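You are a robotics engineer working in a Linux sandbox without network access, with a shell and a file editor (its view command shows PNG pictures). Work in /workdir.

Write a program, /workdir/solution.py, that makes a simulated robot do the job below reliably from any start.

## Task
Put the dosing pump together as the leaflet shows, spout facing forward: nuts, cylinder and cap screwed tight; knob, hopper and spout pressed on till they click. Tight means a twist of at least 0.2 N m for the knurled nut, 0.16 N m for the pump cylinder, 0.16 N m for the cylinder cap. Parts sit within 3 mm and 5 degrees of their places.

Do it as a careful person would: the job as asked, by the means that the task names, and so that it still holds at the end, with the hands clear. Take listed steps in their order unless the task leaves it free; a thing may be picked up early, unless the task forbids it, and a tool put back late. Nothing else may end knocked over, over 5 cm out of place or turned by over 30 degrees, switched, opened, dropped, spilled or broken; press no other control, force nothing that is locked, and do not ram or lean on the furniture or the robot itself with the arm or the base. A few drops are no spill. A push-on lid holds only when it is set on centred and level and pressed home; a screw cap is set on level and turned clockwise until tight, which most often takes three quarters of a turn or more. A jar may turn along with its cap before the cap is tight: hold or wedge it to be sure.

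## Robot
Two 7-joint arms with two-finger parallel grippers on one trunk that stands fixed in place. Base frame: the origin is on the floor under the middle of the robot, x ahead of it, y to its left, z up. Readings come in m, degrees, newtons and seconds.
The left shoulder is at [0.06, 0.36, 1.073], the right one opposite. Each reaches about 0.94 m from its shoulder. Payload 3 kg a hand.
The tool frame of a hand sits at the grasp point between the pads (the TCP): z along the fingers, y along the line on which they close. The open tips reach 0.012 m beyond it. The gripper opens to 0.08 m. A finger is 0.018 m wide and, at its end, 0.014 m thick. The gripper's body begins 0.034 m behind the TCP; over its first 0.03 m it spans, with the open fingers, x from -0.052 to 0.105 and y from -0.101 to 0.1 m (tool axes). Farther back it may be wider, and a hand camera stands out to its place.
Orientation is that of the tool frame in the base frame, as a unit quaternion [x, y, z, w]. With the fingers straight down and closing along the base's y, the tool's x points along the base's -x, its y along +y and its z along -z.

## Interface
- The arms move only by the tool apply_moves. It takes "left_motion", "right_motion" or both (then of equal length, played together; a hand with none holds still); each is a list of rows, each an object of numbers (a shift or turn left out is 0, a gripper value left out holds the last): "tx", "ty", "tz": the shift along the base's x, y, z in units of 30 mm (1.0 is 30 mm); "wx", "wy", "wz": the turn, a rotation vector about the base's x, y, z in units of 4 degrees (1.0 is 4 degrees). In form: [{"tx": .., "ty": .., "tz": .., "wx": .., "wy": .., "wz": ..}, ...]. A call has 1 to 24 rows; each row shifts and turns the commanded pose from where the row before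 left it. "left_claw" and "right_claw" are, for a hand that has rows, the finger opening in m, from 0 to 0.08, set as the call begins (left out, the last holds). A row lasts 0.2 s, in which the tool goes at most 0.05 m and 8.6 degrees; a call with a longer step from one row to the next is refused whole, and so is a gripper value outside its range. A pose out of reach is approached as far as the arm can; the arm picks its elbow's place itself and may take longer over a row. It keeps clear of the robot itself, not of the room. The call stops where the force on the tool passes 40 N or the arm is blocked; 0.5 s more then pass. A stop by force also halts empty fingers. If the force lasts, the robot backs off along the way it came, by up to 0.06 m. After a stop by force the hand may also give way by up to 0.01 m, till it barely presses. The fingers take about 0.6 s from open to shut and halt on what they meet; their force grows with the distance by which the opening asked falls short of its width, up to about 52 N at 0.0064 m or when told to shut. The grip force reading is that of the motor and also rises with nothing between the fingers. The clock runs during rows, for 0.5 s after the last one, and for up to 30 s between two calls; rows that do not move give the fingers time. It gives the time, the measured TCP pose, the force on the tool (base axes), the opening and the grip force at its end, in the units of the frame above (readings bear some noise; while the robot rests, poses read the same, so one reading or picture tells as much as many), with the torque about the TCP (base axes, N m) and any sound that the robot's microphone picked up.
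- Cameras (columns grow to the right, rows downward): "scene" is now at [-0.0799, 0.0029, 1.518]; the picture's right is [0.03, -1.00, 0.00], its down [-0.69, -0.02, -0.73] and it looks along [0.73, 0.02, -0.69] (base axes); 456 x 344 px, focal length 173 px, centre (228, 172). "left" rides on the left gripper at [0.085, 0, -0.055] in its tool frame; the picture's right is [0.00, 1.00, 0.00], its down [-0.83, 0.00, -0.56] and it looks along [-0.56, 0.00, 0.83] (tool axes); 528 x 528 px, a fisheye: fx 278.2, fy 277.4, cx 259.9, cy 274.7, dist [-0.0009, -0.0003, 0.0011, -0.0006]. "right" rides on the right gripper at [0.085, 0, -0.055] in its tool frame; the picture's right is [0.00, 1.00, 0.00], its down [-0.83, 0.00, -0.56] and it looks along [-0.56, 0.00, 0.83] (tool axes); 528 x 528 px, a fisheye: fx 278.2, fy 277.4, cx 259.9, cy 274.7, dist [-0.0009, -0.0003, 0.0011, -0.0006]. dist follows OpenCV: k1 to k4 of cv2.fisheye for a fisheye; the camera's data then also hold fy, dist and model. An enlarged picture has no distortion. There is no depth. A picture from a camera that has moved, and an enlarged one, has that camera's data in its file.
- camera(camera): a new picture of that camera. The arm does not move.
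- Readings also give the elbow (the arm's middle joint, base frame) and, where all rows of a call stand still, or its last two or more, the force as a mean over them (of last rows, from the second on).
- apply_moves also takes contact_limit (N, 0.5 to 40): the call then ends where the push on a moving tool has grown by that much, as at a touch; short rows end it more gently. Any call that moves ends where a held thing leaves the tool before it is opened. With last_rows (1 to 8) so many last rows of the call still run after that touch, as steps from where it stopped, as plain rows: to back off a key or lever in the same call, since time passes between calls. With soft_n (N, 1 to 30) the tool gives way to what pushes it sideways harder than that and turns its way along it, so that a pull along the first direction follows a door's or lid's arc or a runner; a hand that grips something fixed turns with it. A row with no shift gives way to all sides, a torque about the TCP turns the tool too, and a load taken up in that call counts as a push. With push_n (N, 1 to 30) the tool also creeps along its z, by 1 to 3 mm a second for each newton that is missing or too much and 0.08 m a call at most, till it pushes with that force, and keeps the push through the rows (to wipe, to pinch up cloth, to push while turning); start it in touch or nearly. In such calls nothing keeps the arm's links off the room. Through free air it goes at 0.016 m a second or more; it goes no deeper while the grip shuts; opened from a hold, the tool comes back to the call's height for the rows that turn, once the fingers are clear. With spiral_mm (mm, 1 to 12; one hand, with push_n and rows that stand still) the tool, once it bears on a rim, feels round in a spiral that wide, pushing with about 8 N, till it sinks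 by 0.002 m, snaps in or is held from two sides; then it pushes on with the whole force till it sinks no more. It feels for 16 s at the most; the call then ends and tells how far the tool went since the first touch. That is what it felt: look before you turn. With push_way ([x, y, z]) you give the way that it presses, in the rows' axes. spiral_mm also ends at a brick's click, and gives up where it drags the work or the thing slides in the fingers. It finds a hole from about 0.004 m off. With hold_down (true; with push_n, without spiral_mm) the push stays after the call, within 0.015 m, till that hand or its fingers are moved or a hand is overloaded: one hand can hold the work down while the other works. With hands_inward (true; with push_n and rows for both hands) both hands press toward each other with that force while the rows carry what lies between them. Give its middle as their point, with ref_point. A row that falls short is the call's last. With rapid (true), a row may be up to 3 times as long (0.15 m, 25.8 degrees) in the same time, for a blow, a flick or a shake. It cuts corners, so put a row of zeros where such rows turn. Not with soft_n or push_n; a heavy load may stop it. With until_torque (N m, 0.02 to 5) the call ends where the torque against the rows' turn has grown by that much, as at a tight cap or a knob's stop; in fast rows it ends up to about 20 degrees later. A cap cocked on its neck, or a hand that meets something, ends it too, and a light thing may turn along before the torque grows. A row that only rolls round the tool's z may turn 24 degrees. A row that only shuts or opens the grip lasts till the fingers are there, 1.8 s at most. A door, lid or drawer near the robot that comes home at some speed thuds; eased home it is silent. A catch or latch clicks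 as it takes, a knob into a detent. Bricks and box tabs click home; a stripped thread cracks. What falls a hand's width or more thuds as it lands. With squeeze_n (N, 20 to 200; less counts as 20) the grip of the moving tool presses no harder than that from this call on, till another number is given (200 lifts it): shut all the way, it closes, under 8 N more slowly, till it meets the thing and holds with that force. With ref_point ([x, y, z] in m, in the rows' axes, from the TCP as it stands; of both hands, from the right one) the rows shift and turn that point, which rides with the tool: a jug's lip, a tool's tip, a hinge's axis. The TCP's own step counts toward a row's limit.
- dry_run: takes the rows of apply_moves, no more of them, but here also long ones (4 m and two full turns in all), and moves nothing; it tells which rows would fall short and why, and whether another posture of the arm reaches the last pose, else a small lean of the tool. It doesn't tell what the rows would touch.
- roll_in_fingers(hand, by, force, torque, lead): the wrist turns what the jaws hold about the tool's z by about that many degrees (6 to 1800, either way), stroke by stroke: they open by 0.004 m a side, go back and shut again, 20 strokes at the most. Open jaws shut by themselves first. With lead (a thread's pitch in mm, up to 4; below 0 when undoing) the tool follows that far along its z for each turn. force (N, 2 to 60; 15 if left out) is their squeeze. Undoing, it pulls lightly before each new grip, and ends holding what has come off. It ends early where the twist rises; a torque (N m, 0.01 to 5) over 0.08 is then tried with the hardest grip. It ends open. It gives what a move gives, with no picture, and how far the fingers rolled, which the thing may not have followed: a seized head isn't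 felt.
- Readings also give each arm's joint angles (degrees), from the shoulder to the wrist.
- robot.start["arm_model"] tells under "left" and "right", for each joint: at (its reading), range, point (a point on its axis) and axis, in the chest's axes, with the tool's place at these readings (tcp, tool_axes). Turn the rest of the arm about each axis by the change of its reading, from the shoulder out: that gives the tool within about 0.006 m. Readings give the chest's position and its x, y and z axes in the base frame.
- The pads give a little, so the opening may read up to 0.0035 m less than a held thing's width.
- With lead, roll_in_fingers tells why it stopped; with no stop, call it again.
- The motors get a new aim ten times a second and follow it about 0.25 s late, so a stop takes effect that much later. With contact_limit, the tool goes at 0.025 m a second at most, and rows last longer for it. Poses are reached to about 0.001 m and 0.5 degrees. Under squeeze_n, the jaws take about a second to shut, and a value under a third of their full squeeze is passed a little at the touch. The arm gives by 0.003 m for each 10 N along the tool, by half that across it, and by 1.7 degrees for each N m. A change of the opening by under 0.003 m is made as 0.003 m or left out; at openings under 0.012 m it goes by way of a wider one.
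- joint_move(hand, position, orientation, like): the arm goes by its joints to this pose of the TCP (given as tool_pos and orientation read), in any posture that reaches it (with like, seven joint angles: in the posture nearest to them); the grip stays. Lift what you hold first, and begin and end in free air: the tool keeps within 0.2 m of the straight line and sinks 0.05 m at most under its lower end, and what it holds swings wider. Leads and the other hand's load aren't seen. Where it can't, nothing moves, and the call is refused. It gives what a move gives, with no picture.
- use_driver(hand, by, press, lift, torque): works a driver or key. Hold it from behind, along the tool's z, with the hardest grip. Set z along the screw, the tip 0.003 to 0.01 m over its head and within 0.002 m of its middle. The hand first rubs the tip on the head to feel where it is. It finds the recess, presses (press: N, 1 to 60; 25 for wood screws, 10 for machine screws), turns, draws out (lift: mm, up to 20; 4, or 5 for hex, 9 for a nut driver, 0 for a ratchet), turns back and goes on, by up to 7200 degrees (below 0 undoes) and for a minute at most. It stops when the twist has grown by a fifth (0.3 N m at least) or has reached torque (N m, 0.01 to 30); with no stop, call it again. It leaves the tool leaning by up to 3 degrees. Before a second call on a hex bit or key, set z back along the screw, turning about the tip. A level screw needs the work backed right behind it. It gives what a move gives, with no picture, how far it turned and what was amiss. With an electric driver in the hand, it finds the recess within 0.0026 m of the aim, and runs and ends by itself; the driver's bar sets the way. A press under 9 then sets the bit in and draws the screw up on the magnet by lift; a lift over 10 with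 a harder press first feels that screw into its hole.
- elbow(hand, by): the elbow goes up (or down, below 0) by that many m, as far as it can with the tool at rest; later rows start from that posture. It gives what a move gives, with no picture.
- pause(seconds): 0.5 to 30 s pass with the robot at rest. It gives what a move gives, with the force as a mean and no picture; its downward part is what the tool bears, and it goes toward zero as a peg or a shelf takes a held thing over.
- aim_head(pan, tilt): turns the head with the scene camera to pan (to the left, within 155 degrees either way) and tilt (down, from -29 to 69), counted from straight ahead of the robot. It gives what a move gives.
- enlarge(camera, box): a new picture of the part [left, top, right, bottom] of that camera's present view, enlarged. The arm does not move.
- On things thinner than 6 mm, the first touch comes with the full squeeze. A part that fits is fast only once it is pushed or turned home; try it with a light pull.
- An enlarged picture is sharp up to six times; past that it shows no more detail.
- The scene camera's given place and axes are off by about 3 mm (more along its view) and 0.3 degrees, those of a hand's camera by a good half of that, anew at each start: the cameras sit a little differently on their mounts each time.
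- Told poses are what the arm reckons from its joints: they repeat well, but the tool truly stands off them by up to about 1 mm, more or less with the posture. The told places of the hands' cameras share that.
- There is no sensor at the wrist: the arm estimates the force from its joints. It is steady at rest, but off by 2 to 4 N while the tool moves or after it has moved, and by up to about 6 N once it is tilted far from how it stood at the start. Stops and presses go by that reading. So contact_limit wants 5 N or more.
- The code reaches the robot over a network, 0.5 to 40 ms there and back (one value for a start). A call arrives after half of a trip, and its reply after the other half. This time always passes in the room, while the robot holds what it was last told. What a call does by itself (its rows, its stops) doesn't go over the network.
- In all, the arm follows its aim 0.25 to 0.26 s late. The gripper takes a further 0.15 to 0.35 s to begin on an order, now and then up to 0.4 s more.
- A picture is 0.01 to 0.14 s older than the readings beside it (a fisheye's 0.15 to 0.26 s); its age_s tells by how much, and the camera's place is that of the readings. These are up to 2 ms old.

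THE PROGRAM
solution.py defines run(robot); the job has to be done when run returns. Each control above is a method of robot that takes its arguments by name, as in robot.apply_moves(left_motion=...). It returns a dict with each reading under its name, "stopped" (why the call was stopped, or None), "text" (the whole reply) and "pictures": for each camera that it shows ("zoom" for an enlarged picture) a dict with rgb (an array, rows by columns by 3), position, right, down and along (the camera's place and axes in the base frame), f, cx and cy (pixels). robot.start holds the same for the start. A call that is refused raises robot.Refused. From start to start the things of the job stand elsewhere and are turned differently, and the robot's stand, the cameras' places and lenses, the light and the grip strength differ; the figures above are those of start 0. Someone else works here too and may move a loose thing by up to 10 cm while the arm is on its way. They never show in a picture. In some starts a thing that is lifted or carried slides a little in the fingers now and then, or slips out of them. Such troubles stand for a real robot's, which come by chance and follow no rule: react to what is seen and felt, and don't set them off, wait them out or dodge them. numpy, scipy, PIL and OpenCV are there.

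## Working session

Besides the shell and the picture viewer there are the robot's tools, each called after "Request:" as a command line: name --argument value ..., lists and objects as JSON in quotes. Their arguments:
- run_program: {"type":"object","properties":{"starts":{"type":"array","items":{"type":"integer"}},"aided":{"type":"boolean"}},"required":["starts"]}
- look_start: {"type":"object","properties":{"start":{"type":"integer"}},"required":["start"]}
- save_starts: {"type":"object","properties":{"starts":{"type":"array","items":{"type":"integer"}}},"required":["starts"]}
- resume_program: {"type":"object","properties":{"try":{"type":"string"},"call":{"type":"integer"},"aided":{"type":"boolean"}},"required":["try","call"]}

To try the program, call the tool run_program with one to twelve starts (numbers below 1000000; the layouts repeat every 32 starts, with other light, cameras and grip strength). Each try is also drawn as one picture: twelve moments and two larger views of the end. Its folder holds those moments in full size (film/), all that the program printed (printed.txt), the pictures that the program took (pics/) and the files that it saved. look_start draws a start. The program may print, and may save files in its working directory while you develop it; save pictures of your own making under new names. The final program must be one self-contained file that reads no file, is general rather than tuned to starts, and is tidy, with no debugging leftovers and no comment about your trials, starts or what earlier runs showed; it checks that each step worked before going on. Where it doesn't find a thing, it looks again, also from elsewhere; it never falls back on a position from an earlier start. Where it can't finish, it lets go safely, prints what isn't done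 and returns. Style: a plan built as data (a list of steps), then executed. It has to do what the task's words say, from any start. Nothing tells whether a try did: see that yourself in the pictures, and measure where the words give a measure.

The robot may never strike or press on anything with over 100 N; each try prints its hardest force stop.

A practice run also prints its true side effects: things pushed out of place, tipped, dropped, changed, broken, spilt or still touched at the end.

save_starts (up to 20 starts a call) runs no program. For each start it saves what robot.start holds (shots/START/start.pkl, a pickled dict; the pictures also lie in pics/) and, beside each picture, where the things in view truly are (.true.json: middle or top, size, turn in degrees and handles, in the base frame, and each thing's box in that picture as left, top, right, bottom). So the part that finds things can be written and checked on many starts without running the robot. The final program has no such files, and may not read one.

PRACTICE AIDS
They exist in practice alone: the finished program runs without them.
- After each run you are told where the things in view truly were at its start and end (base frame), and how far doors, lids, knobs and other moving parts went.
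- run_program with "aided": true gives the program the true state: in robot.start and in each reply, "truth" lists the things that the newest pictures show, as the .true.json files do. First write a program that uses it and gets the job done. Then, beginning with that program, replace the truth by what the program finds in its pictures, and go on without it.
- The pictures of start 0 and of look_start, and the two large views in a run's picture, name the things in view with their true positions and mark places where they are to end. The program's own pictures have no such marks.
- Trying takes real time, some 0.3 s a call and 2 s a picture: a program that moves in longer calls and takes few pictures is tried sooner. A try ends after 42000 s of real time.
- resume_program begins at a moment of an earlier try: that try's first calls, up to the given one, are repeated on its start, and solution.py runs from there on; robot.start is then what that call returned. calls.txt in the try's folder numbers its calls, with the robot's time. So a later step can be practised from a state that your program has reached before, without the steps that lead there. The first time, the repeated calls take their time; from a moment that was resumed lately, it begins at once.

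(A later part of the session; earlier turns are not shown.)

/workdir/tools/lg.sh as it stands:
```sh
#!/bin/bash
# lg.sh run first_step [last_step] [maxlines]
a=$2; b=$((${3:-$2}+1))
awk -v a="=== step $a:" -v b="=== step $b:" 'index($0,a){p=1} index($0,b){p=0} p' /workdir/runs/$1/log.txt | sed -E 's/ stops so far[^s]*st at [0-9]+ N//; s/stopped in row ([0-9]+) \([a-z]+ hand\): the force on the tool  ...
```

Request:
run_program --starts '[80,81,82,83,84,85,86,87,104,95,110,101]' --aided true

```text
start 80: the program ran to its end; ended at 775 s after 425 calls; force stops 1, the hardest at 40 N; side effects: none; picture: runs/056_start80/film.png
truly, at the start (base frame, m): pump stand middle [0.795, 0.03, 0.78], turned 24.0 degrees; valve block middle [0.784, 0.427, 0.76], turned 4.0 degrees; pump gasket middle [0.79, 0.347, 0.758], turned 4.0 degrees; valve cover middle [0.796, 0.266, 0.755], turned 4.0 degrees; valve seat middle [0.737, -0.185, 0.757], turned -76.0 degrees; valve ball middle [0.673, -0.201, 0.753], turned -76.0 degrees; valve seat middle [0.756, -0.259, 0.757], turned -76.0 degrees; valve ball middle [0.692, -0.275, 0.753], turned -76.0 degrees; pump piston middle [0.884, -0.227, 0.795], turned -76.0 degrees; knurled nut middle [0.71, -0.349, 0.754], turned -76.0 degrees; knurled nut middle [0.774, -0.333, 0.754], turned -76.0 degrees; pump cylinder middle [0.866, -0.154, 0.783], turned -76.0 degrees; cylinder cap middle [0.801, -0.17, 0.753], turned -76.0 degrees; piston knob middle [0.82, -0.243, 0.756], turned -76.0 degrees; pump hopper middle [0.902, -0.301, 0.791], turned -76.0 degrees; pump spout middle [0.837, -0.333, 0.767], turned 14.0 degrees
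truly, at the end (base frame, m): pump stand middle [0.687, 0.054, 0.78], turned -51.0 degrees; valve block middle [0.688, 0.055, 0.769], turned -51.0 degrees; pump gasket middle [0.687, 0.055, 0.785], turned -51.0 degrees; valve cover middle [0.687, 0.055, 0.797], turned -51.0 degrees; valve seat middle [0.653, 0.098, 0.778], turned -52.0 degrees; valve ball middle [0.722, 0.012, 0.78], turned -66.0 degrees; valve seat middle [0.722, 0.013, 0.778], turned -53.0 degrees; valve ball middle [0.653, 0.098, 0.78], turned -51.0 degrees; pump piston middle [0.687, 0.055, 0.862], turned -56.0 degrees; knurled nut middle [0.628, 0.126, 0.816], turned -59.0 degrees; knurled nut middle [0.746, -0.018, 0.816], turned -74.0 degrees; pump cylinder middle [0.687, 0.055, 0.835], turned -52.0 degrees; cylinder cap middle [0.687, 0.055, 0.872], turned -55.0 degrees; piston knob middle [0.687, 0.055, 0.915], turned -52.0 degrees; pump hopper middle [0.652, 0.097, 0.843], turned -67.0 degrees; pump spout middle [0.705, -0.001, 0.819], turned -52.0 degrees
Done: setting the spout in on the OUT side, turning it to face forward, pressing it on

start 81: the program ran to its end; ended at 825 s after 493 calls; force stops 1, the hardest at 40 N; side effects: none; picture: runs/056_start81/film.png
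truly, at the start (base frame, m): pump stand middle [0.681, 0.011, 0.78], turned -27.0 degrees; valve block middle [0.753, 0.433, 0.76], turned -21.0 degrees; pump gasket middle [0.724, 0.357, 0.758], turned -21.0 degrees; valve cover middle [0.696, 0.282, 0.755], turned -21.0 degrees; valve seat middle [0.677, -0.203, 0.757], turned -91.0 degrees; valve ball middle [0.611, -0.202, 0.753], turned -91.0 degrees; valve seat middle [0.676, -0.279, 0.757], turned -91.0 degrees; valve ball middle [0.61, -0.278, 0.753], turned -91.0 degrees; pump piston middle [0.808, -0.281, 0.795], turned -91.0 degrees; knurled nut middle [0.608, -0.354, 0.754], turned -91.0 degrees; knurled nut middle [0.674, -0.355, 0.754], turned -91.0 degrees; pump cylinder middle [0.809, -0.205, 0.783], turned -91.0 degrees; cylinder cap middle [0.743, -0.204, 0.753], turned -91.0 degrees; piston knob middle [0.742, -0.28, 0.756], turned -91.0 degrees; pump hopper middle [0.806, -0.357, 0.791], turned -91.0 degrees; pump spout middle [0.735, -0.371, 0.767], turned -1.0 degrees
truly, at the end (base frame, m): pump stand middle [0.684, 0.011, 0.78], turned -27.0 degrees; valve block middle [0.693, 0.156, 0.755], turned 0.0 degrees; pump gasket middle [0.724, 0.357, 0.758], turned -21.0 degrees; valve cover middle [0.696, 0.282, 0.755], turned -21.0 degrees; valve seat middle [0.677, -0.203, 0.757], turned -91.0 degrees; valve ball middle [0.611, -0.202, 0.753], turned -91.0 degrees; valve seat middle [0.676, -0.279, 0.757], turned -91.0 degrees; valve ball middle [0.61, -0.278, 0.753], turned -91.0 degrees; pump piston middle [0.808, -0.281, 0.795], turned -91.0 degrees; knurled nut middle [0.608, -0.354, 0.754], turned -91.0 degrees; knurled nut middle [0.674, -0.355, 0.754], turned -91.0 degrees;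 pump cylinder middle [0.809, -0.205, 0.783], turned -91.0 degrees; cylinder cap middle [0.743, -0.204, 0.753], turned -91.0 degrees; piston knob middle [0.742, -0.28, 0.756], turned -91.0 degrees; pump hopper middle [0.806, -0.357, 0.791], turned -91.0 degrees; pump spout middle [0.735, -0.371, 0.767], turned -1.0 degrees
Setback in setting the block in: the block didn't go in
Setback in setting the block in: the block didn't go in
Setback in setting the block in: the block didn't go in
Setback in setting the block in: the block didn't go in
Setback in setting the block in: the block didn't go in
Setback in setting the block in: the block didn't go in
Setback in setting the block in: the block didn't go in
Setback in setting the block in: the block didn't go in
Setback in setting the block in: the block didn't go in
Setback in setting the block in: the block didn't go in
Not done: setting the spout in on the OUT side, turning it to face forward, pressing it on

start 82: the program ran to its end; ended at 780 s after 419 calls; force stops 0; side effects: none; picture: runs/056_start82/film.png
truly, at the start (base frame, m): pump stand middle [0.746, 0.103, 0.78], turned 14.0 degrees; valve block middle [0.731, 0.508, 0.76], turned 1.0 degrees; pump gasket middle [0.733, 0.427, 0.758], turned 1.0 degrees; valve cover middle [0.735, 0.346, 0.755], turned 1.0 degrees; valve seat middle [0.692, -0.155, 0.757], turned -78.0 degrees; valve ball middle [0.628, -0.169, 0.753], turned -78.0 degrees; valve seat middle [0.709, -0.229, 0.757], turned -78.0 degrees; valve ball middle [0.644, -0.244, 0.753], turned -78.0 degrees; pump piston middle [0.838, -0.201, 0.795], turned -78.0 degrees; knurled nut middle [0.661, -0.318, 0.754], turned -78.0 degrees; knurled nut middle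 [0.725, -0.303, 0.754], turned -78.0 degrees; pump cylinder middle [0.821, -0.127, 0.783], turned -78.0 degrees; cylinder cap middle [0.757, -0.141, 0.753], turned -78.0 degrees; piston knob middle [0.773, -0.215, 0.756], turned -78.0 degrees; pump hopper middle [0.854, -0.275, 0.791], turned -78.0 degrees; pump spout middle [0.788, -0.305, 0.767], turned 12.0 degrees
truly, at the end (base frame, m): pump stand middle [0.663, 0.046, 0.78], turned -37.0 degrees; valve block middle [0.662, 0.047, 0.769], turned -37.0 degrees; pump gasket middle [0.662, 0.047, 0.785], turned -37.0 degrees; valve cover middle [0.663, 0.047, 0.797], turned -37.0 degrees; valve seat middle [0.706, 0.014, 0.778], turned -69.0 degrees; valve ball middle [0.619, 0.08, 0.78], turned -53.0 degrees; valve seat middle [0.618, 0.08, 0.778], turned -54.0 degrees; valve ball middle [0.707, 0.015, 0.78], turned -55.0 degrees; pump piston middle [0.663, 0.047, 0.862], turned -58.0 degrees; knurled nut middle [0.589, 0.102, 0.816], turned -63.0 degrees; knurled nut middle [0.737, -0.01, 0.816], turned -80.0 degrees; pump cylinder middle [0.663, 0.047, 0.835], turned -55.0 degrees; cylinder cap middle [0.663, 0.047, 0.872], turned -57.0 degrees; piston knob middle [0.663, 0.047, 0.915], turned -69.0 degrees; pump hopper middle [0.619, 0.08, 0.843], turned -40.0 degrees; pump spout middle [0.694, -0.002, 0.819], turned -39.0 degrees
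Setback in setting the knob in, pressing it on: the knob is not where it was
Done: setting the spout in on the OUT side, turning it to face forward, pressing it on

start 83: the program ran to its end; ended at 859 s after 435 calls; force stops 1, the hardest at 42 N; side effects: none; picture: runs/056_start83/film.png
truly, at the start (base frame, m): pump stand middle [0.732, 0.087, 0.78], turned 140.0 degrees; valve block middle [0.685, 0.485, 0.76], turned -2.0 degrees; pump gasket middle [0.682, 0.404, 0.758], turned -2.0 degrees; valve cover middle [0.679, 0.323, 0.755], turned -2.0 degrees; valve seat middle [0.73, -0.139, 0.757], turned -101.0 degrees; valve ball middle [0.665, -0.126, 0.753], turned -101.0 degrees; valve seat middle [0.715, -0.213, 0.757], turned -101.0 degrees; valve ball middle [0.65, -0.2, 0.753], turned -101.0 degrees; pump piston middle [0.844, -0.239, 0.795], turned -101.0 degrees; knurled nut middle [0.635, -0.275, 0.754], turned -101.0 degrees; knurled nut middle [0.7, -0.288, 0.754], turned -101.0 degrees; pump cylinder middle [0.859, -0.165, 0.783], turned -101.0 degrees; cylinder cap middle [0.794, -0.152, 0.753], turned -101.0 degrees; piston knob middle [0.779, -0.226, 0.756], turned -101.0 degrees; pump hopper middle [0.829, -0.314, 0.791], turned -101.0 degrees; pump spout middle [0.757, -0.314, 0.767], turned -11.0 degrees
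truly, at the end (base frame, m): pump stand middle [0.652, -0.01, 0.78], turned -168.0 degrees; valve block middle [0.652, -0.01, 0.769], turned 12.0 degrees; pump gasket middle [0.652, -0.01, 0.785], turned 12.0 degrees; valve cover middle [0.652, -0.01, 0.797], turned -168.0 degrees; valve seat middle [0.599, -0.021, 0.778], turned -88.0 degrees; valve ball middle [0.599, -0.021, 0.78], turned -90.0 degrees; valve seat middle [0.706, 0.001, 0.778], turned -90.0 degrees; valve ball middle [0.706, 0.001, 0.78], turned -89.0 degrees; pump piston middle [0.652, -0.009, 0.862], turned -74.0 degrees; knurled nut middle [0.743, 0.01, 0.816], turned -101.0 degrees; knurled nut middle [0.561, -0.029, 0.816], turned -99.0 degrees; pump cylinder middle [0.652, -0.01, 0.835], turned -89.0 degrees; cylinder cap middle [0.652, -0.01, 0.872], turned -89.0 degrees; piston knob middle [0.652, -0.009, 0.915], turned -74.0 degrees; pump hopper middle [0.706, 0.002, 0.843], turned -59.0 degrees; pump spout middle [0.594, -0.001, 0.819], turned -168.0 degrees
Done: setting the spout in on the OUT side, turning it to face forward, pressing it on

start 84: the program ran to its end; ended at 871 s after 438 calls; force stops 0; side effects: none; picture: runs/056_start84/film.png
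truly, at the start (base frame, m): pump stand middle [0.771, 0.122, 0.78], turned 27.0 degrees; valve block middle [0.764, 0.469, 0.76], turned -4.0 degrees; pump gasket middle [0.759, 0.388, 0.758], turned -4.0 degrees; valve cover middle [0.754, 0.308, 0.755], turned -4.0 degrees; valve seat middle [0.736, -0.16, 0.757], turned -98.0 degrees; valve ball middle [0.67, -0.15, 0.753], turned -98.0 degrees; valve seat middle [0.725, -0.235, 0.757], turned -98.0 degrees; valve ball middle [0.659, -0.225, 0.753], turned -98.0 degrees; pump piston middle [0.855, -0.254, 0.795], turned -98.0 degrees; knurled nut middle [0.648, -0.3, 0.754], turned -98.0 degrees; knurled nut middle [0.714, -0.31, 0.754], turned -98.0 degrees; pump cylinder middle [0.866, -0.179, 0.783], turned -98.0 degrees; cylinder cap middle [0.801, -0.169, 0.753], turned -98.0 degrees; piston knob middle [0.79, -0.244, 0.756], turned -98.0 degrees; pump hopper middle [0.844, -0.329, 0.791], turned -98.0 degrees; pump spout middle [0.772, -0.334, 0.767], turned -8.0 degrees
truly, at the end (base frame, m): pump stand middle [0.665, 0.026, 0.78], turned -24.0 degrees; valve block middle [0.664, 0.025, 0.769], turned -24.0 degrees; pump gasket middle [0.664, 0.026, 0.785], turned -24.0 degrees; valve cover middle [0.665, 0.025, 0.797], turned -24.0 degrees; valve seat middle [0.714, 0.003, 0.778], turned -93.0 degrees; valve ball middle [0.615, 0.048, 0.78], turned -77.0 degrees; valve seat middle [0.614, 0.048, 0.778], turned -82.0 degrees; pump piston middle [0.664, 0.025, 0.862], turned -76.0 degrees; knurled nut middle [0.75, -0.012, 0.816], turned -94.0 degrees; pump cylinder middle [0.665, 0.025, 0.835], turned -81.0 degrees; cylinder cap middle [0.665, 0.025, 0.872], turned -78.0 degrees; piston knob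 middle [0.664, 0.025, 0.915], turned -78.0 degrees; pump hopper middle [0.614, 0.048, 0.843], turned -63.0 degrees; pump spout middle [0.706, -0.016, 0.819], turned -25.0 degrees; yellow t-shirt middle [0.71, -0.586, 0.775], its own corners (two of the hem, then the upper outer ends) [[0.705, -0.667, 0.742], [0.687, -0.591, 0.741], [0.808, -0.57, 0.741], [0.637, -0.647, 0.743]], the middle of its top edge [0.762, -0.494, 0.742], 17% lying open; first dosing pump tray middle [0.759, 0.388, 0.748], turned -94.0 degrees
Setback in setting the block in: stopped in row 4 (left hand): the held thing left the tool; the commanded pose is now the measure
Setback in setting the spout in on the OUT side, turning it to face forward, pressing it on: the spout didn't go in
Done: setting the spout in on the OUT side, turning it to face forward, pressing it on

start 85: the program ran to its end; ended at 774 s after 407 calls; force stops 0; side effects: none; picture: runs/056_start85/film.png
truly, at the start (base frame, m): pump stand middle [0.736, 0.161, 0.78], turned 142.0 degrees; valve block middle [0.736, 0.553, 0.76], turned 10.0 degrees; pump gasket middle [0.749, 0.473, 0.758], turned 10.0 degrees; valve cover middle [0.763, 0.394, 0.755], turned 10.0 degrees; valve seat middle [0.739, -0.082, 0.757], turned -109.0 degrees; valve ball middle [0.676, -0.061, 0.753], turned -109.0 degrees; valve seat middle [0.714, -0.154, 0.757], turned -109.0 degrees; valve ball middle [0.652, -0.133, 0.753], turned -109.0 degrees; pump piston middle [0.839, -0.197, 0.795], turned -109.0 degrees; knurled nut middle [0.628, -0.205, 0.754], turned -109.0 degrees; knurled nut middle [0.69, -0.226, 0.754], turned -109.0 degrees; pump cylinder middle [0.864, -0.125, 0.783], turned -109.0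 degrees; cylinder cap middle [0.801, -0.103, 0.753], turned -109.0 degrees; piston knob middle [0.777, -0.175, 0.756], turned -109.0 degrees; pump hopper middle [0.815, -0.269, 0.791], turned -109.0 degrees; pump spout middle [0.743, -0.26, 0.767], turned -19.0 degrees
truly, at the end (base frame, m): pump stand middle [0.647, 0.134, 0.78], turned 132.0 degrees; valve block middle [0.646, 0.134, 0.769], turned -47.0 degrees; pump gasket middle [0.646, 0.134, 0.785], turned -48.0 degrees; valve cover middle [0.646, 0.134, 0.797], turned 132.0 degrees; valve seat middle [0.609, 0.175, 0.778], turned -80.0 degrees; valve ball middle [0.684, 0.094, 0.78], turned -96.0 degrees; valve seat middle [0.683, 0.094, 0.778], turned -97.0 degrees; valve ball middle [0.609, 0.175, 0.78], turned -80.0 degrees; pump piston middle [0.646, 0.134, 0.862], turned -82.0 degrees; knurled nut middle [0.709, 0.065, 0.816], turned -120.0 degrees; knurled nut middle [0.584, 0.202, 0.816], turned -91.0 degrees; pump cylinder middle [0.646, 0.134, 0.835], turned -82.0 degrees; cylinder cap middle [0.646, 0.134, 0.872], turned -81.0 degrees; piston knob middle [0.646, 0.134, 0.915], turned -82.0 degrees; pump hopper middle [0.683, 0.093, 0.843], turned -80.0 degrees; pump spout middle [0.624, 0.189, 0.819], turned 133.0 degrees
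Done: setting the spout in on the OUT side, turning it to face forward, pressing it on

start 86: the program ran to its end; ended at 769 s after 409 calls; force stops 0; side effects: none; picture: runs/056_start86/film.png
truly, at the start (base frame, m): pump stand middle [0.768, -0.028, 0.78], turned 158.0 degrees; valve block middle [0.736, 0.389, 0.76], turned 9.0 degrees; pump gasket middle [0.748, 0.308, 0.758], turned 9.0 degrees; valve cover middle [0.76, 0.228, 0.755], turned 9.0 degrees; valve seat middle [0.697, -0.208, 0.757], turned -88.0 degrees; valve ball middle [0.631, -0.211, 0.753], turned -88.0 degrees; valve seat middle [0.7, -0.284, 0.757], turned -88.0 degrees; valve ball middle [0.634, -0.287, 0.753], turned -88.0 degrees; pump piston middle [0.832, -0.279, 0.795], turned -88.0 degrees; knurled nut middle [0.637, -0.363, 0.754], turned -88.0 degrees; knurled nut middle [0.703, -0.36, 0.754], turned -88.0 degrees; pump cylinder middle [0.829, -0.203, 0.783], turned -88.0 degrees; cylinder cap middle [0.763, -0.206, 0.753], turned -88.0 degrees; piston knob middle [0.766, -0.282, 0.756], turned -88.0 degrees; pump hopper middle [0.835, -0.355, 0.791], turned -88.0 degrees; pump spout middle [0.764, -0.373, 0.767], turned 2.0 degrees
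truly, at the end (base frame, m): pump stand middle [0.674, 0.0, 0.78], turned 160.0 degrees; valve block middle [0.675, 0.0, 0.769], turned -19.0 degrees; pump gasket middle [0.675, 0.0, 0.785], turned -19.0 degrees; valve cover middle [0.675, 0.0, 0.797], turned 161.0 degrees; valve seat middle [0.623, 0.018, 0.778], turned -61.0 degrees; valve ball middle [0.623, 0.018, 0.78], turned -62.0 degrees; valve seat middle [0.726, -0.019, 0.778], turned -64.0 degrees; valve ball middle [0.727, -0.018, 0.78], turned -70.0 degrees; pump piston middle [0.675, 0.0, 0.862], turned -61.0 degrees; knurled nut middle [0.762, -0.031, 0.816], turned -89.0 degrees; knurled nut middle [0.587, 0.031, 0.816], turned -75.0 degrees; pump cylinder middle [0.675, 0.0, 0.835], turned -59.0 degrees; cylinder cap middle [0.675, 0.0, 0.872], turned -67.0 degrees; piston knob middle [0.675, 0.0, 0.915], turned -63.0 degrees; pump hopper middle [0.727, -0.019, 0.843], turned -59.0 degrees; pump spout middle [0.629, 0.037, 0.819], turned 161.0 degrees
Done: setting the spout in on the OUT side, turning it to face forward, pressing it on

start 87: the program ran to its end; ended at 763 s after 406 calls; force stops 0; side effects: none; picture: runs/056_start87/film.png
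truly, at the start (base frame, m): pump stand middle [0.768, 0.151, 0.78], turned -100.0 degrees; valve block middle [0.825, 0.522, 0.76], turned -5.0 degrees; pump gasket middle [0.817, 0.442, 0.758], turned -5.0 degrees; valve cover middle [0.809, 0.361, 0.755], turned -5.0 degrees; valve seat middle [0.744, -0.095, 0.757], turned -90.0 degrees; valve ball middle [0.678, -0.095, 0.753], turned -90.0 degrees; valve seat middle [0.744, -0.171, 0.757], turned -90.0 degrees; valve ball middle [0.678, -0.171, 0.753], turned -90.0 degrees; pump piston middle [0.876, -0.172, 0.795], turned -90.0 degrees; knurled nut middle [0.678, -0.247, 0.754], turned -90.0 degrees; knurled nut middle [0.744, -0.247, 0.754], turned -90.0 degrees; pump cylinder middle [0.876, -0.096, 0.783], turned -90.0 degrees; cylinder cap middle [0.81, -0.095, 0.753], turned -90.0 degrees; piston knob middle [0.81, -0.171, 0.756], turned -90.0 degrees; pump hopper middle [0.876, -0.248, 0.791], turned -90.0 degrees; pump spout middle [0.805, -0.262, 0.767], turned 0.0 degrees
truly, at the end (base frame, m): pump stand middle [0.684, 0.093, 0.78], turned -60.0 degrees; valve block middle [0.684, 0.093, 0.769], turned -60.0 degrees; pump gasket middle [0.684, 0.093, 0.785], turned -60.0 degrees; valve cover middle [0.684, 0.093, 0.797], turned -60.0 degrees; valve seat middle [0.712, 0.046, 0.778], turned -74.0 degrees; valve ball middle [0.656, 0.141, 0.78], turned -75.0 degrees; valve seat middle [0.656, 0.141, 0.778], turned -74.0 degrees; valve ball middle [0.712, 0.046, 0.78], turned -77.0 degrees; pump piston middle [0.684, 0.093, 0.862], turned -59.0 degrees; knurled nut middle [0.638, 0.174, 0.816], turned -83.0 degrees; knurled nut middle [0.73, 0.012, 0.816], turned -99.0 degrees; pump cylinder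 middle [0.684, 0.093, 0.835], turned -74.0 degrees; cylinder cap middle [0.684, 0.093, 0.872], turned -73.0 degrees; piston knob middle [0.684, 0.093, 0.915], turned -76.0 degrees; pump hopper middle [0.657, 0.141, 0.843], turned -60.0 degrees; pump spout middle [0.694, 0.036, 0.819], turned -62.0 degrees
Done: setting the spout in on the OUT side, turning it to face forward, pressing it on

start 104: the program ran to its end; ended at 893 s after 447 calls; force stops 2, the hardest at 41 N; side effects: none; picture: runs/056_start104/film.png
truly, at the start (base frame, m): pump stand middle [0.795, 0.14, 0.78], turned 74.0 degrees; valve block middle [0.804, 0.541, 0.76], turned -25.0 degrees; pump gasket middle [0.771, 0.468, 0.758], turned -25.0 degrees; valve cover middle [0.737, 0.394, 0.755], turned -25.0 degrees; valve seat middle [0.732, -0.064, 0.757], turned -87.0 degrees; valve ball middle [0.666, -0.067, 0.753], turned -87.0 degrees; valve seat middle [0.736, -0.139, 0.757], turned -87.0 degrees; valve ball middle [0.67, -0.143, 0.753], turned -87.0 degrees; pump piston middle [0.868, -0.133, 0.795], turned -87.0 degrees; knurled nut middle [0.674, -0.219, 0.754], turned -87.0 degrees; knurled nut middle [0.74, -0.215, 0.754], turned -87.0 degrees; pump cylinder middle [0.864, -0.057, 0.783], turned -87.0 degrees; cylinder cap middle [0.798, -0.06, 0.753], turned -87.0 degrees; piston knob middle [0.802, -0.136, 0.756], turned -87.0 degrees; pump hopper middle [0.872, -0.209, 0.791], turned -87.0 degrees; pump spout middle [0.801, -0.227, 0.767], turned 3.0 degrees
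truly, at the end (base frame, m): pump stand middle [0.682, 0.115, 0.78], turned 126.0 degrees; valve block middle [0.682, 0.115, 0.769], turned -54.0 degrees; pump gasket middle [0.682, 0.114, 0.785], turned -54.0 degrees; valve cover middle [0.682, 0.115, 0.797], turned 126.0 degrees; valve seat middle [0.65, 0.159, 0.778], turned -66.0 degrees; valve ball middle [0.715, 0.071, 0.78], turned -81.0 degrees; valve seat middle [0.715, 0.071, 0.778], turned -82.0 degrees; valve ball middle [0.651, 0.159, 0.78], turned -66.0 degrees; pump piston middle [0.682, 0.115, 0.862], turned -65.0 degrees; knurled nut middle [0.737, 0.039, 0.816], turned -79.0 degrees; knurled nut middle [0.627, 0.19, 0.816], turned -74.0 degrees; pump cylinder middle [0.682, 0.115, 0.835], turned -66.0 degrees; cylinder cap middle [0.682, 0.115, 0.872], turned -64.0 degrees; piston knob middle [0.682, 0.115, 0.915], turned -66.0 degrees; pump hopper middle [0.714, 0.07, 0.843], turned -66.0 degrees; pump spout middle [0.665, 0.172, 0.819], turned 128.0 degrees
Done: setting the spout in on the OUT side, turning it to face forward, pressing it on

start 95: the program ran to its end; ended at 773 s after 416 calls; force stops 0; side effects: none; picture: runs/056_start95/film.png
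truly, at the start (base frame, m): pump stand middle [0.739, 0.093, 0.78], turned -151.0 degrees; valve block middle [0.822, 0.494, 0.76], turned -9.0 degrees; pump gasket middle [0.809, 0.414, 0.758], turned -9.0 degrees; valve cover middle [0.796, 0.334, 0.755], turned -9.0 degrees; valve seat middle [0.767, -0.114, 0.757], turned -100.0 degrees; valve ball middle [0.702, -0.103, 0.753], turned -100.0 degrees; valve seat middle [0.754, -0.189, 0.757], turned -100.0 degrees; valve ball middle [0.689, -0.178, 0.753], turned -100.0 degrees; pump piston middle [0.884, -0.211, 0.795], turned -100.0 degrees; knurled nut middle [0.677, -0.253, 0.754], turned -100.0 degrees; knurled nut middle [0.742, -0.264, 0.754], turned -100.0 degrees; pump cylinder middle [0.897, -0.136, 0.783], turned -100.0 degrees; cylinder cap middle [0.832, -0.125, 0.753], turned -100.0 degrees; piston knob middle [0.819, -0.2, 0.756], turned -100.0 degrees; pump hopper middle [0.872, -0.286, 0.791], turned -100.0 degrees; pump spout middle [0.799, -0.289, 0.767], turned -10.0 degrees
truly, at the end (base frame, m): pump stand middle [0.691, 0.082, 0.78], turned -56.0 degrees; valve block middle [0.691, 0.083, 0.769], turned -56.0 degrees; pump gasket middle [0.692, 0.083, 0.785], turned -56.0 degrees; valve cover middle [0.692, 0.083, 0.797], turned -56.0 degrees; valve seat middle [0.723, 0.038, 0.778], turned -77.0 degrees; valve ball middle [0.66, 0.129, 0.78], turned -78.0 degrees; valve seat middle [0.66, 0.129, 0.778], turned -82.0 degrees; valve ball middle [0.723, 0.038, 0.78], turned -81.0 degrees; pump piston middle [0.692, 0.083, 0.862], turned -81.0 degrees; knurled nut middle [0.64, 0.16, 0.816], turned -89.0 degrees; knurled nut middle [0.743, 0.005, 0.816], turned -103.0 degrees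; pump cylinder middle [0.692, 0.083, 0.835], turned -80.0 degrees; cylinder cap middle [0.692, 0.083, 0.872], turned -81.0 degrees; piston knob middle [0.692, 0.083, 0.915], turned -80.0 degrees; pump hopper middle [0.661, 0.129, 0.843], turned -95.0 degrees; pump spout middle [0.705, 0.027, 0.819], turned -59.0 degrees
Done: setting the spout in on the OUT side, turning it to face forward, pressing it on

start 110: the program ran to its end; ended at 794 s after 415 calls; force stops 0; side effects: none; picture: runs/056_start110/film.png
truly, at the start (base frame, m): pump stand middle [0.765, 0.162, 0.78], turned -173.0 degrees; valve block middle [0.747, 0.511, 0.76], turned -16.0 degrees; pump gasket middle [0.725, 0.433, 0.758], turned -16.0 degrees; valve cover middle [0.702, 0.355, 0.755], turned -16.0 degrees; valve seat middle [0.695, -0.139, 0.757], turned -80.0 degrees; valve ball middle [0.63, -0.151, 0.753], turned -80.0 degrees; valve seat middle [0.709, -0.214, 0.757], turned -80.0 degrees; valve ball middle [0.644, -0.226, 0.753], turned -80.0 degrees; pump piston middle [0.838, -0.19, 0.795], turned -80.0 degrees; knurled nut middle [0.657, -0.3, 0.754], turned -80.0 degrees; knurled nut middle [0.722, -0.289, 0.754], turned -80.0 degrees; pump cylinder middle [0.825, -0.115, 0.783], turned -80.0 degrees; cylinder cap middle [0.76, -0.127, 0.753], turned -80.0 degrees; piston knob middle [0.773, -0.202, 0.756], turned -80.0 degrees; pump hopper middle [0.852, -0.265, 0.791], turned -80.0 degrees; pump spout middle [0.785, -0.292, 0.767], turned 10.0 degrees
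truly, at the end (base frame, m): pump stand middle [0.662, 0.028, 0.78], turned 155.0 degrees; valve block middle [0.662, 0.028, 0.769], turned -24.0 degrees; pump gasket middle [0.662, 0.028, 0.785], turned -24.0 degrees; valve cover middle [0.662, 0.029, 0.797], turned 156.0 degrees; valve seat middle [0.713, 0.005, 0.778], turned -74.0 degrees; valve ball middle [0.612, 0.051, 0.78], turned -58.0 degrees; valve seat middle [0.612, 0.051, 0.778], turned -63.0 degrees; valve ball middle [0.713, 0.006, 0.78], turned -57.0 degrees; pump piston middle [0.662, 0.029, 0.862], turned -60.0 degrees; knurled nut middle [0.747, -0.01, 0.816], turned -80.0 degrees; knurled nut middle [0.578, 0.067, 0.816], turned -68.0 degrees; pump cylinder middle [0.662, 0.029, 0.835], turned -59.0 degrees; cylinder cap middle [0.662, 0.029, 0.872], turned -60.0 degrees; piston knob middle [0.662, 0.029, 0.915], turned -59.0 degrees; pump hopper middle [0.712, 0.006, 0.843], turned -27.0 degrees; pump spout middle [0.62, 0.07, 0.819], turned 156.0 degrees
Done: setting the spout in on the OUT side, turning it to face forward, pressing it on

start 101: the program ran to its end; ended at 716 s after 390 calls; force stops 0; side effects: none; picture: runs/056_start101/film.png
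truly, at the start (base frame, m): pump stand middle [0.81, 0.02, 0.78], turned 95.0 degrees; valve block middle [0.729, 0.372, 0.76], turned 2.0 degrees; pump gasket middle [0.732, 0.291, 0.758], turned 2.0 degrees; valve cover middle [0.734, 0.21, 0.755], turned 2.0 degrees; valve seat middle [0.717, -0.185, 0.757], turned -99.0 degrees; valve ball middle [0.652, -0.174, 0.753], turned -99.0 degrees; valve seat middle [0.705, -0.26, 0.757], turned -99.0 degrees; valve ball middle [0.64, -0.25, 0.753], turned -99.0 degrees; pump piston middle [0.835, -0.281, 0.795], turned -99.0 degrees; knurled nut middle [0.628, -0.325, 0.754], turned -99.0 degrees; knurled nut middle [0.693, -0.335, 0.754], turned -99.0 degrees; pump cylinder middle [0.847, -0.206, 0.783], turned -99.0 degrees; cylinder cap middle [0.782, -0.195, 0.753], turned -99.0 degrees; piston knob middle [0.77, -0.27, 0.756], turned -99.0 degrees; pump hopper middle [0.823, -0.356, 0.791], turned -99.0 degrees; pump spout middle [0.751, -0.359, 0.767], turned -9.0 degrees
truly, at the end (base frame, m): pump stand middle [0.685, 0.008, 0.78], turned 146.0 degrees; valve block middle [0.685, 0.009, 0.769], turned -34.0 degrees; pump gasket middle [0.686, 0.009, 0.785], turned -34.0 degrees; valve cover middle [0.686, 0.009, 0.797], turned 146.0 degrees; valve seat middle [0.639, 0.039, 0.778], turned -72.0 degrees; valve ball middle [0.732, -0.022, 0.78], turned -88.0 degrees; valve seat middle [0.731, -0.022, 0.778], turned -88.0 degrees; valve ball middle [0.64, 0.039, 0.78], turned -75.0 degrees; pump piston middle [0.686, 0.009, 0.862], turned -71.0 degrees; knurled nut middle [0.763, -0.043, 0.816], turned -96.0 degrees; knurled nut middle [0.608, 0.06, 0.816], turned -82.0 degrees; pump cylinder middle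 [0.686, 0.009, 0.835], turned -72.0 degrees; cylinder cap middle [0.686, 0.009, 0.872], turned -85.0 degrees; piston knob middle [0.686, 0.009, 0.915], turned -72.0 degrees; pump hopper middle [0.732, -0.022, 0.843], turned -73.0 degrees; pump spout middle [0.652, 0.056, 0.819], turned 145.0 degrees
Done: setting the spout in on the OUT side, turning it to face forward, pressing it on
```

```bash
cd /workdir; W=190 tools/lg.sh 056_start81 2 2 90
```

```text
16 === step 2: setting the block in   cpu 19 wall 97
16 plan mount block tilt 0 cost 1.4
17 L r14 dt6.8 claw: 0.064 [753.0,431.6,879.7] y-21 l-10 q7 -23 F [1.1,0.8,0.8] T0.06 w64.0
p13 19 fit block sup 0.70 col 1.00 m 251 at [752.4,431.6,747.3] yaw 159.1 tilt 0.0 shift [-0.4,0.2,2.2] | err [-0.6,-1.4] z 2.3 yaw 0.1
19 L r3 dt1.3  [752.6,431.2,800.1] y-21 l-10 q7 -23 F [0.8,-0.2,0.0] T-0.04 w64.0
20 L r2 dt1.7 cl: 8 [751.8,431.6,769.3] y-21 l-10 q7 -23 F [0.6,-0.2,1.4] T0.00 w64.0
21 L r2 dt1.9 sq: 200,claw: 0.0 [751.7,431.7,769.4] y-21 l-10 q7 -23 F [1.4,0.2,0.9] T0.10 w48.0
22 L r3 dt1.1  [752.0,432.0,788.4] y-21 l-10 q7 -23 F [1.2,2.3,-6.3] T-0.03 w48.0
23 L r15 dt3.5  [710.4,66.6,860.2] y-27 l-10 q7 0 F [2.1,-0.7,-2.8] T-0.09 w48.0
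p14 24 fit block sup 0.90 col 0.98 m 195 at [709.9,65.4,838.8] yaw 152.7 tilt 0.2 shift [-1.1,-0.9,2.8] | err [-1.1,-0.6] z 2.8 yaw -0.3
p15 26 fit stand sup 0.62 col 0.87 m 170 at [678.7,8.3,740.1] yaw -27.5 tilt 0.0 shift [-2.4,-0.8,0.1] | err [-2.3,-2.7] z 0.1 yaw -0.5
26 fit None sup 0.69 m 0 at [596.2,51.4,819.0] yaw -27.5 tilt 0.0 shift [-0.0,0.1,0.0] 
26 L r2 dt1.4  [679.6,10.0,857.1] y-28 l-10 q7 5 F [1.9,1.9,-3.1] T0.05 w48.0
27 L r2 dt1.0  [678.8,9.8,844.3] y-27 l-10 q7 5 F [1.5,0.3,-2.8] T-0.20 w48.0
28 L r2 dt1.1 cl: 14 [679.1,10.1,843.7] y-27 l-10 q7 5 F [0.3,0.7,-1.3] T-0.12 w48.0 STOP-contact r2
p16 30 fit block sup 0.91 col 1.00 m 198 at [678.5,8.9,822.4] yaw 152.6 tilt 0.0 shift [-0.1,0.1,0.1] | err [-1.5,-1.1] z 3.4 yaw -0.4
30 L r1 dt1.0 cl: 25 [679.9,9.0,843.7] y-27 l-10 q7 5 F [0.1,1.8,-1.8] T-0.07 w48.0
31 L r22 dt5.0 cl: 25 [680.4,10.8,839.9] y-27 l-10 q7 5 F [3.6,4.1,-1.9] T-0.03 w48.0
32 L r2 dt0.9 cl: 14 [680.3,11.0,834.2] y-27 l-10 q7 5 F [1.6,2.9,-0.4] T0.11 w48.0
p17 34 fit block sup 0.89 col 1.00 m 194 at [679.8,9.8,812.9] yaw 152.8 tilt 0.2 shift [0.0,-0.0,-0.0] | err [-1.3,-1.2] z 2.9 yaw -0.2
34 L r2 dt1.6 cl: 14 [681.1,10.8,831.6] y-27 l-10 q7 5 F [0.1,0.5,-2.2] T0.01 w48.0 STOP-contact r2
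p18 36 fit block sup 0.89 col 1.00 m 193 at [680.5,9.6,810.5] yaw 152.7 tilt 0.1 shift [-0.1,0.0,0.2] | err [-0.5,-0.4] z 3.5 yaw -0.3
36 L r1 dt1.1 cl: 25 [681.1,10.9,831.6] y-27 l-10 q7 5 F [1.5,0.3,-2.4] T-0.06 w48.0
37 L r22 dt5.0 cl: 25 [681.0,10.8,828.0] y-27 l-10 q7 5 F [2.0,2.3,-3.4] T-0.10 w48.0
38 L r2 dt0.9 cl: 14 [680.8,10.6,821.7] y-27 l-10 q7 5 F [1.6,0.4,-3.0] T-0.09 w48.0
p19 40 fit block sup 0.90 col 1.00 m 196 at [680.2,9.4,800.6] yaw 152.8 tilt 0.1 shift [-0.0,0.0,0.0] | err [-0.8,-0.6] z 3.6 yaw -0.2
40 L r3 dt3.1 cl: 14 [680.8,10.7,778.2] y-27 l-10 q7 5 F [-1.1,2.5,6.6] T0.06 w48.0 STOP-contact r3
p20 42 fit block sup 0.87 col 1.00 m 186 at [680.3,9.5,757.1] yaw 152.8 tilt 0.1 shift [0.1,-0.0,4.1] | err [-0.8,-0.5] z 3.1 yaw -0.2
42 L r1 dt1.0 cl: 25 [680.9,10.6,778.2] y-27 l-10 q7 5 F [0.8,1.2,-1.4] T0.07 w48.0
43 L r22 dt5.0 cl: 25 [681.1,10.6,778.0] y-27 l-10 q7 5 F [0.7,3.7,4.7] T-0.11 w48.0
44 L r2 dt0.9 cl: 14 [681.1,10.6,778.0] y-27 l-10 q7 5 F [0.5,3.2,7.8] T-0.16 w48.0
p21 46 fit block sup 0.87 col 1.00 m 187 at [680.5,9.5,757.1] yaw 152.8 tilt 0.2 shift [-0.1,0.0,0.2] | err [-0.6,-0.5] z 3.1 yaw -0.2
46 L r1 dt1.1 cl: 25 [681.0,10.6,778.0] y-27 l-10 q7 5 F [1.4,1.3,-0.7] T0.10 w48.0
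47 L r22 dt4.9 cl: 25 [681.2,10.5,777.9] y-27 l-10 q7 5 F [-2.0,2.1,6.1] T-0.19 w48.0
48 L r2 dt0.9 cl: 14 [681.2,10.5,777.8] y-27 l-10 q7 5 F [-2.4,3.4,7.5] T-0.14 w48.0
p22 50 fit block sup 0.87 col 1.00 m 186 at [680.6,9.4,757.1] yaw 152.8 tilt 0.2 shift [-0.0,0.0,0.2] | err [-0.5,-0.6] z 3.1 yaw -0.2
50 L r1 dt1.1 cl: 25 [681.1,10.6,777.8] y-27 l-10 q7 5 F [-0.6,1.2,-2.0] T-0.06 w48.0
51 L r22 dt4.9 cl: 25 [681.3,10.4,777.7] y-27 l-10 q7 5 F [-2.3,3.4,4.2] T-0.19 w48.0
52 L r2 dt1.0 cl: 14 [681.3,10.4,777.7] y-27 l-10 q7 5 F [-1.3,4.2,5.3] T0.03 w48.0
p23 54 fit block sup 0.87 col 1.00 m 185 at [680.5,9.4,757.1] yaw 152.8 tilt 0.1 shift [-0.1,0.0,0.1] | err [-0.5,-0.7] z 3.1 yaw -0.2
54 L r1 dt1.0 cl: 25 [681.1,10.5,777.8] y-27 l-10 q7 5 F [1.2,1.0,-1.1] T0.06 w48.0
55 L r22 dt4.9 cl: 25 [681.2,10.4,777.3] y-27 l-10 q7 5 F [0.4,2.2,3.2] T-0.01 w48.0
56 L r2 dt0.9 cl: 14 [681.2,10.4,777.3] y-27 l-10 q7 5 F [-1.5,3.5,5.0] T0.02 w48.0
p24 58 fit block sup 0.87 col 1.00 m 187 at [680.4,9.4,756.9] yaw 152.8 tilt 0.2 shift [-0.0,0.0,0.2] | err [-0.6,-0.6] z 2.9 yaw -0.2
58 L r3 dt3.6 cl: 25 [680.8,10.0,843.2] y-27 l-10 q7 5 F [1.3,0.7,-4.7] T-0.09 w48.0
58 >>> Setback in setting the block in: the block didnt go in
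59 L r10 dt2.6 claw: 0.0 [680.8,10.0,842.9] y-27 l-10 q7 5 F [1.2,0.8,-4.6] T-0.09 w48.0
60 L r3 dt2.0 cl: 20 [681.5,9.6,872.2] y-27 l-10 q7 5 F [0.8,-1.3,-4.6] T-0.10 w48.0
61 L r5 dt1.6  [710.2,67.5,856.0] y-27 l-10 q7 -0 F [0.1,0.6,-2.3] T-0.16 w48.0
p25 62 fit block sup 0.90 col 1.00 m 195 at [709.3,66.4,835.6] yaw 152.8 tilt 0.2 shift [-0.1,-0.0,-0.0] | err [-0.7,-0.6] z 3.6 yaw -0.2
p26 64 fit stand sup 0.62 col 0.77 m 185 at [678.5,8.2,740.1] yaw -27.6 tilt 0.0 shift [-0.2,-0.1,0.1] | err [-2.5,-2.8] z 0.1 yaw -0.6
64 fit None sup 0.71 m 0 at [596.0,51.4,819.0] yaw -27.6 tilt 0.0 shift [-0.0,0.1,0.0] 
64 L r2 dt1.4  [679.3,10.0,855.2] y-28 l-10 q7 5 F [-0.2,0.2,-4.9] T-0.09 w48.0
65 L r2 dt1.0  [679.4,8.9,842.6] y-28 l-10 q7 5 F [1.4,1.2,-3.0] T0.01 w48.0
66 L r2 dt1.1 cl: 14 [680.6,8.4,842.6] y-28 l-10 q7 5 F [0.0,1.1,-1.6] T-0.14 w48.0 STOP-contact r2
p27 68 fit block sup 0.89 col 1.00 m 193 at [679.8,7.3,822.3] yaw 152.4 tilt 0.1 shift [0.0,0.0,0.1] | err [-1.2,-0.7] z 3.3 yaw 0.4
68 L r1 dt1.0 cl: 25 [678.9,9.7,843.0] y-28 l-10 q7 5 F [2.0,1.3,-4.7] T-0.08 w48.0
69 L r22 dt4.9 cl: 25 [679.3,9.8,840.4] y-28 l-9 q7 5 F [0.7,2.5,2.2] T-0.19 w48.0
70 L r2 dt1.0 cl: 14 [679.0,9.9,836.4] y-28 l-10 q7 4 F [-2.4,2.7,7.2] T-0.12 w48.0
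p28 72 fit block sup 0.89 col 1.00 m 213 at [679.4,8.2,816.2] yaw 152.1 tilt 3.7 shift [1.2,-0.7,4.1] | err [-1.4,-0.4] z 10.2 yaw 0.1 tilt 4
72 L r1 dt1.2 cl: 25 [679.0,10.6,841.0] y-28 l-13 q7 4 F [3.1,2.1,-1.9] T-0.14 w48.0
73 L r22 dt4.9 cl: 25 [679.3,9.6,839.4] y-28 l-14 q7 4 F [1.3,2.1,0.0] T-0.19 w48.0
74 L r2 dt0.9 cl: 14 [678.9,9.9,836.5] y-28 l-14 q7 4 F [0.9,4.5,5.6] T-0.28 w48.0
p29 76 fit block sup 0.89 col 1.00 m 216 at [679.5,8.1,816.4] yaw 152.1 tilt 3.7 shift [1.3,-0.7,0.1] | err [-1.4,-0.4] z 10.4 yaw 0.1 tilt 4
76 L r1 dt1.4 cl: 25 [678.7,9.9,841.6] y-28 l-17 q7 4 F [1.0,2.7,-4.3] T-0.19 w48.0
77 L r19 dt4.4 cl: 25 [679.0,11.1,837.9] y-27 l-17 q7 4 F [5.4,3.9,-2.9] T0.13 w48.0
78 L r2 dt0.9 cl: 14 [679.2,10.9,832.9] y-27 l-17 q7 4 F [4.8,4.5,-1.1] T0.01 w48.0
p30 80 fit block sup 0.90 col 0.99 m 197 at [679.0,9.5,812.6] yaw 152.9 tilt 0.9 shift [0.4,-0.2,3.9] | err [-1.2,-1.4] z 4.6 yaw -0.1 tilt 1
80 L r2 dt1.5 cl: 14 [679.6,10.6,830.4] y-27 l-18 q7 4 F [0.7,1.0,-3.1] T0.11 w48.0 STOP-contact r2
p31 82 fit block sup 0.93 col 1.00 m 202 at [679.1,9.4,810.1] yaw 152.8 tilt 0.1 shift [-0.1,0.1,3.9] | err [-0.9,-0.6] z 3.1 yaw -0.2
82 L r1 dt0.9 cl: 25 [679.6,10.6,830.4] y-27 l-18 q7 4 F [1.2,0.2,-3.6] T-0.04 w48.0
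83 L r22 dt4.9 cl: 25 [680.0,10.9,826.7] y-27 l-18 q7 4 F [0.6,2.2,-3.0] T-0.08 w48.0
84 L r2 dt0.9 cl: 14 [680.0,11.0,821.1] y-27 l-18 q7 4 F [2.0,0.3,-2.5] T-0.02 w48.0
p32 86 fit block sup 0.92 col 1.00 m 199 at [679.5,9.7,800.9] yaw 152.8 tilt 0.1 shift [-0.1,0.0,0.1] | err [-0.5,-1.2] z 3.9 yaw -0.2
86 L r3 dt3.0 cl: 14 [681.3,11.0,777.3] y-27 l-18 q7 4 F [-0.8,-0.3,6.2] T-0.03 w48.0
p33 88 fit block sup 0.85 col 1.00 m 187 at [680.9,9.7,757.1] yaw 152.8 tilt 0.1 shift [0.2,-0.1,4.0] | err [-0.1,-1.3] z 3.1 yaw -0.2
88 L r1 dt1.0 cl: 25 [681.1,11.0,777.6] y-27 l-18 q7 4 F [1.2,1.1,-1.9] T0.00 w48.0
89 L r22 dt4.9 cl: 25 [681.9,11.3,777.1] y-27 l-18 q7 4 F [-4.4,1.6,7.4] T-0.08 w48.0
90 L r2 dt0.9 cl: 14 [681.9,11.3,777.1] y-27 l-18 q7 4 F [-1.8,0.0,8.0] T0.02 w48.0
p34 92 fit block sup 0.86 col 1.00 m 187 at [681.3,10.0,757.0] yaw 152.8 tilt 0.2 shift [-0.2,0.1,4.1] | err [-0.7,-0.9] z 3.0 yaw -0.2
92 L r1 dt1.0 cl: 25 [681.4,10.9,777.1] y-27 l-18 q7 4 F [1.9,0.5,-3.4] T0.14 w48.0
93 L r22 dt4.9 cl: 25 [682.0,11.1,776.9] y-27 l-18 q7 4 F [-2.8,1.2,5.3] T-0.01 w48.0
94 L r2 dt0.9 cl: 14 [682.0,11.2,776.9] y-27 l-18 q7 4 F [-2.9,4.4,7.9] T-0.02 w48.0
p35 96 fit block sup 0.87 col 1.00 m 187 at [681.3,10.0,757.0] yaw 152.8 tilt 0.2 shift [-0.1,0.0,0.2] | err [-0.6,-1.0] z 3.0 yaw -0.2
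96 L r1 dt1.2 cl: 25 [681.6,11.1,777.1] y-27 l-18 q7 4 F [0.9,0.9,-5.1] T0.04 w48.0
97 L r22 dt4.9 cl: 25 [681.7,10.5,776.8] y-27 l-18 q7 4 F [-1.5,2.2,1.8] T0.05 w48.0
98 L r2 dt0.9 cl: 14 [681.7,10.6,776.8] y-27 l-18 q7 4 F [-1.0,2.9,6.4] T0.05 w48.0
p36 100 fit block sup 0.84 col 0.99 m 175 at [681.1,9.4,757.1] yaw 152.8 tilt 0.3 shift [0.0,-0.0,0.2] | err [-0.9,-1.6] z 3.1 yaw -0.2
100 L r1 dt1.1 cl: 25 [681.6,10.9,777.1] y-27 l-18 q7 4 F [2.4,1.4,-4.8] T-0.03 w48.0
101 L r22 dt5.0 cl: 25 [681.8,10.3,776.7] y-27 l-18 q7 4 F [-2.1,1.4,3.9] T-0.05 w48.0
```

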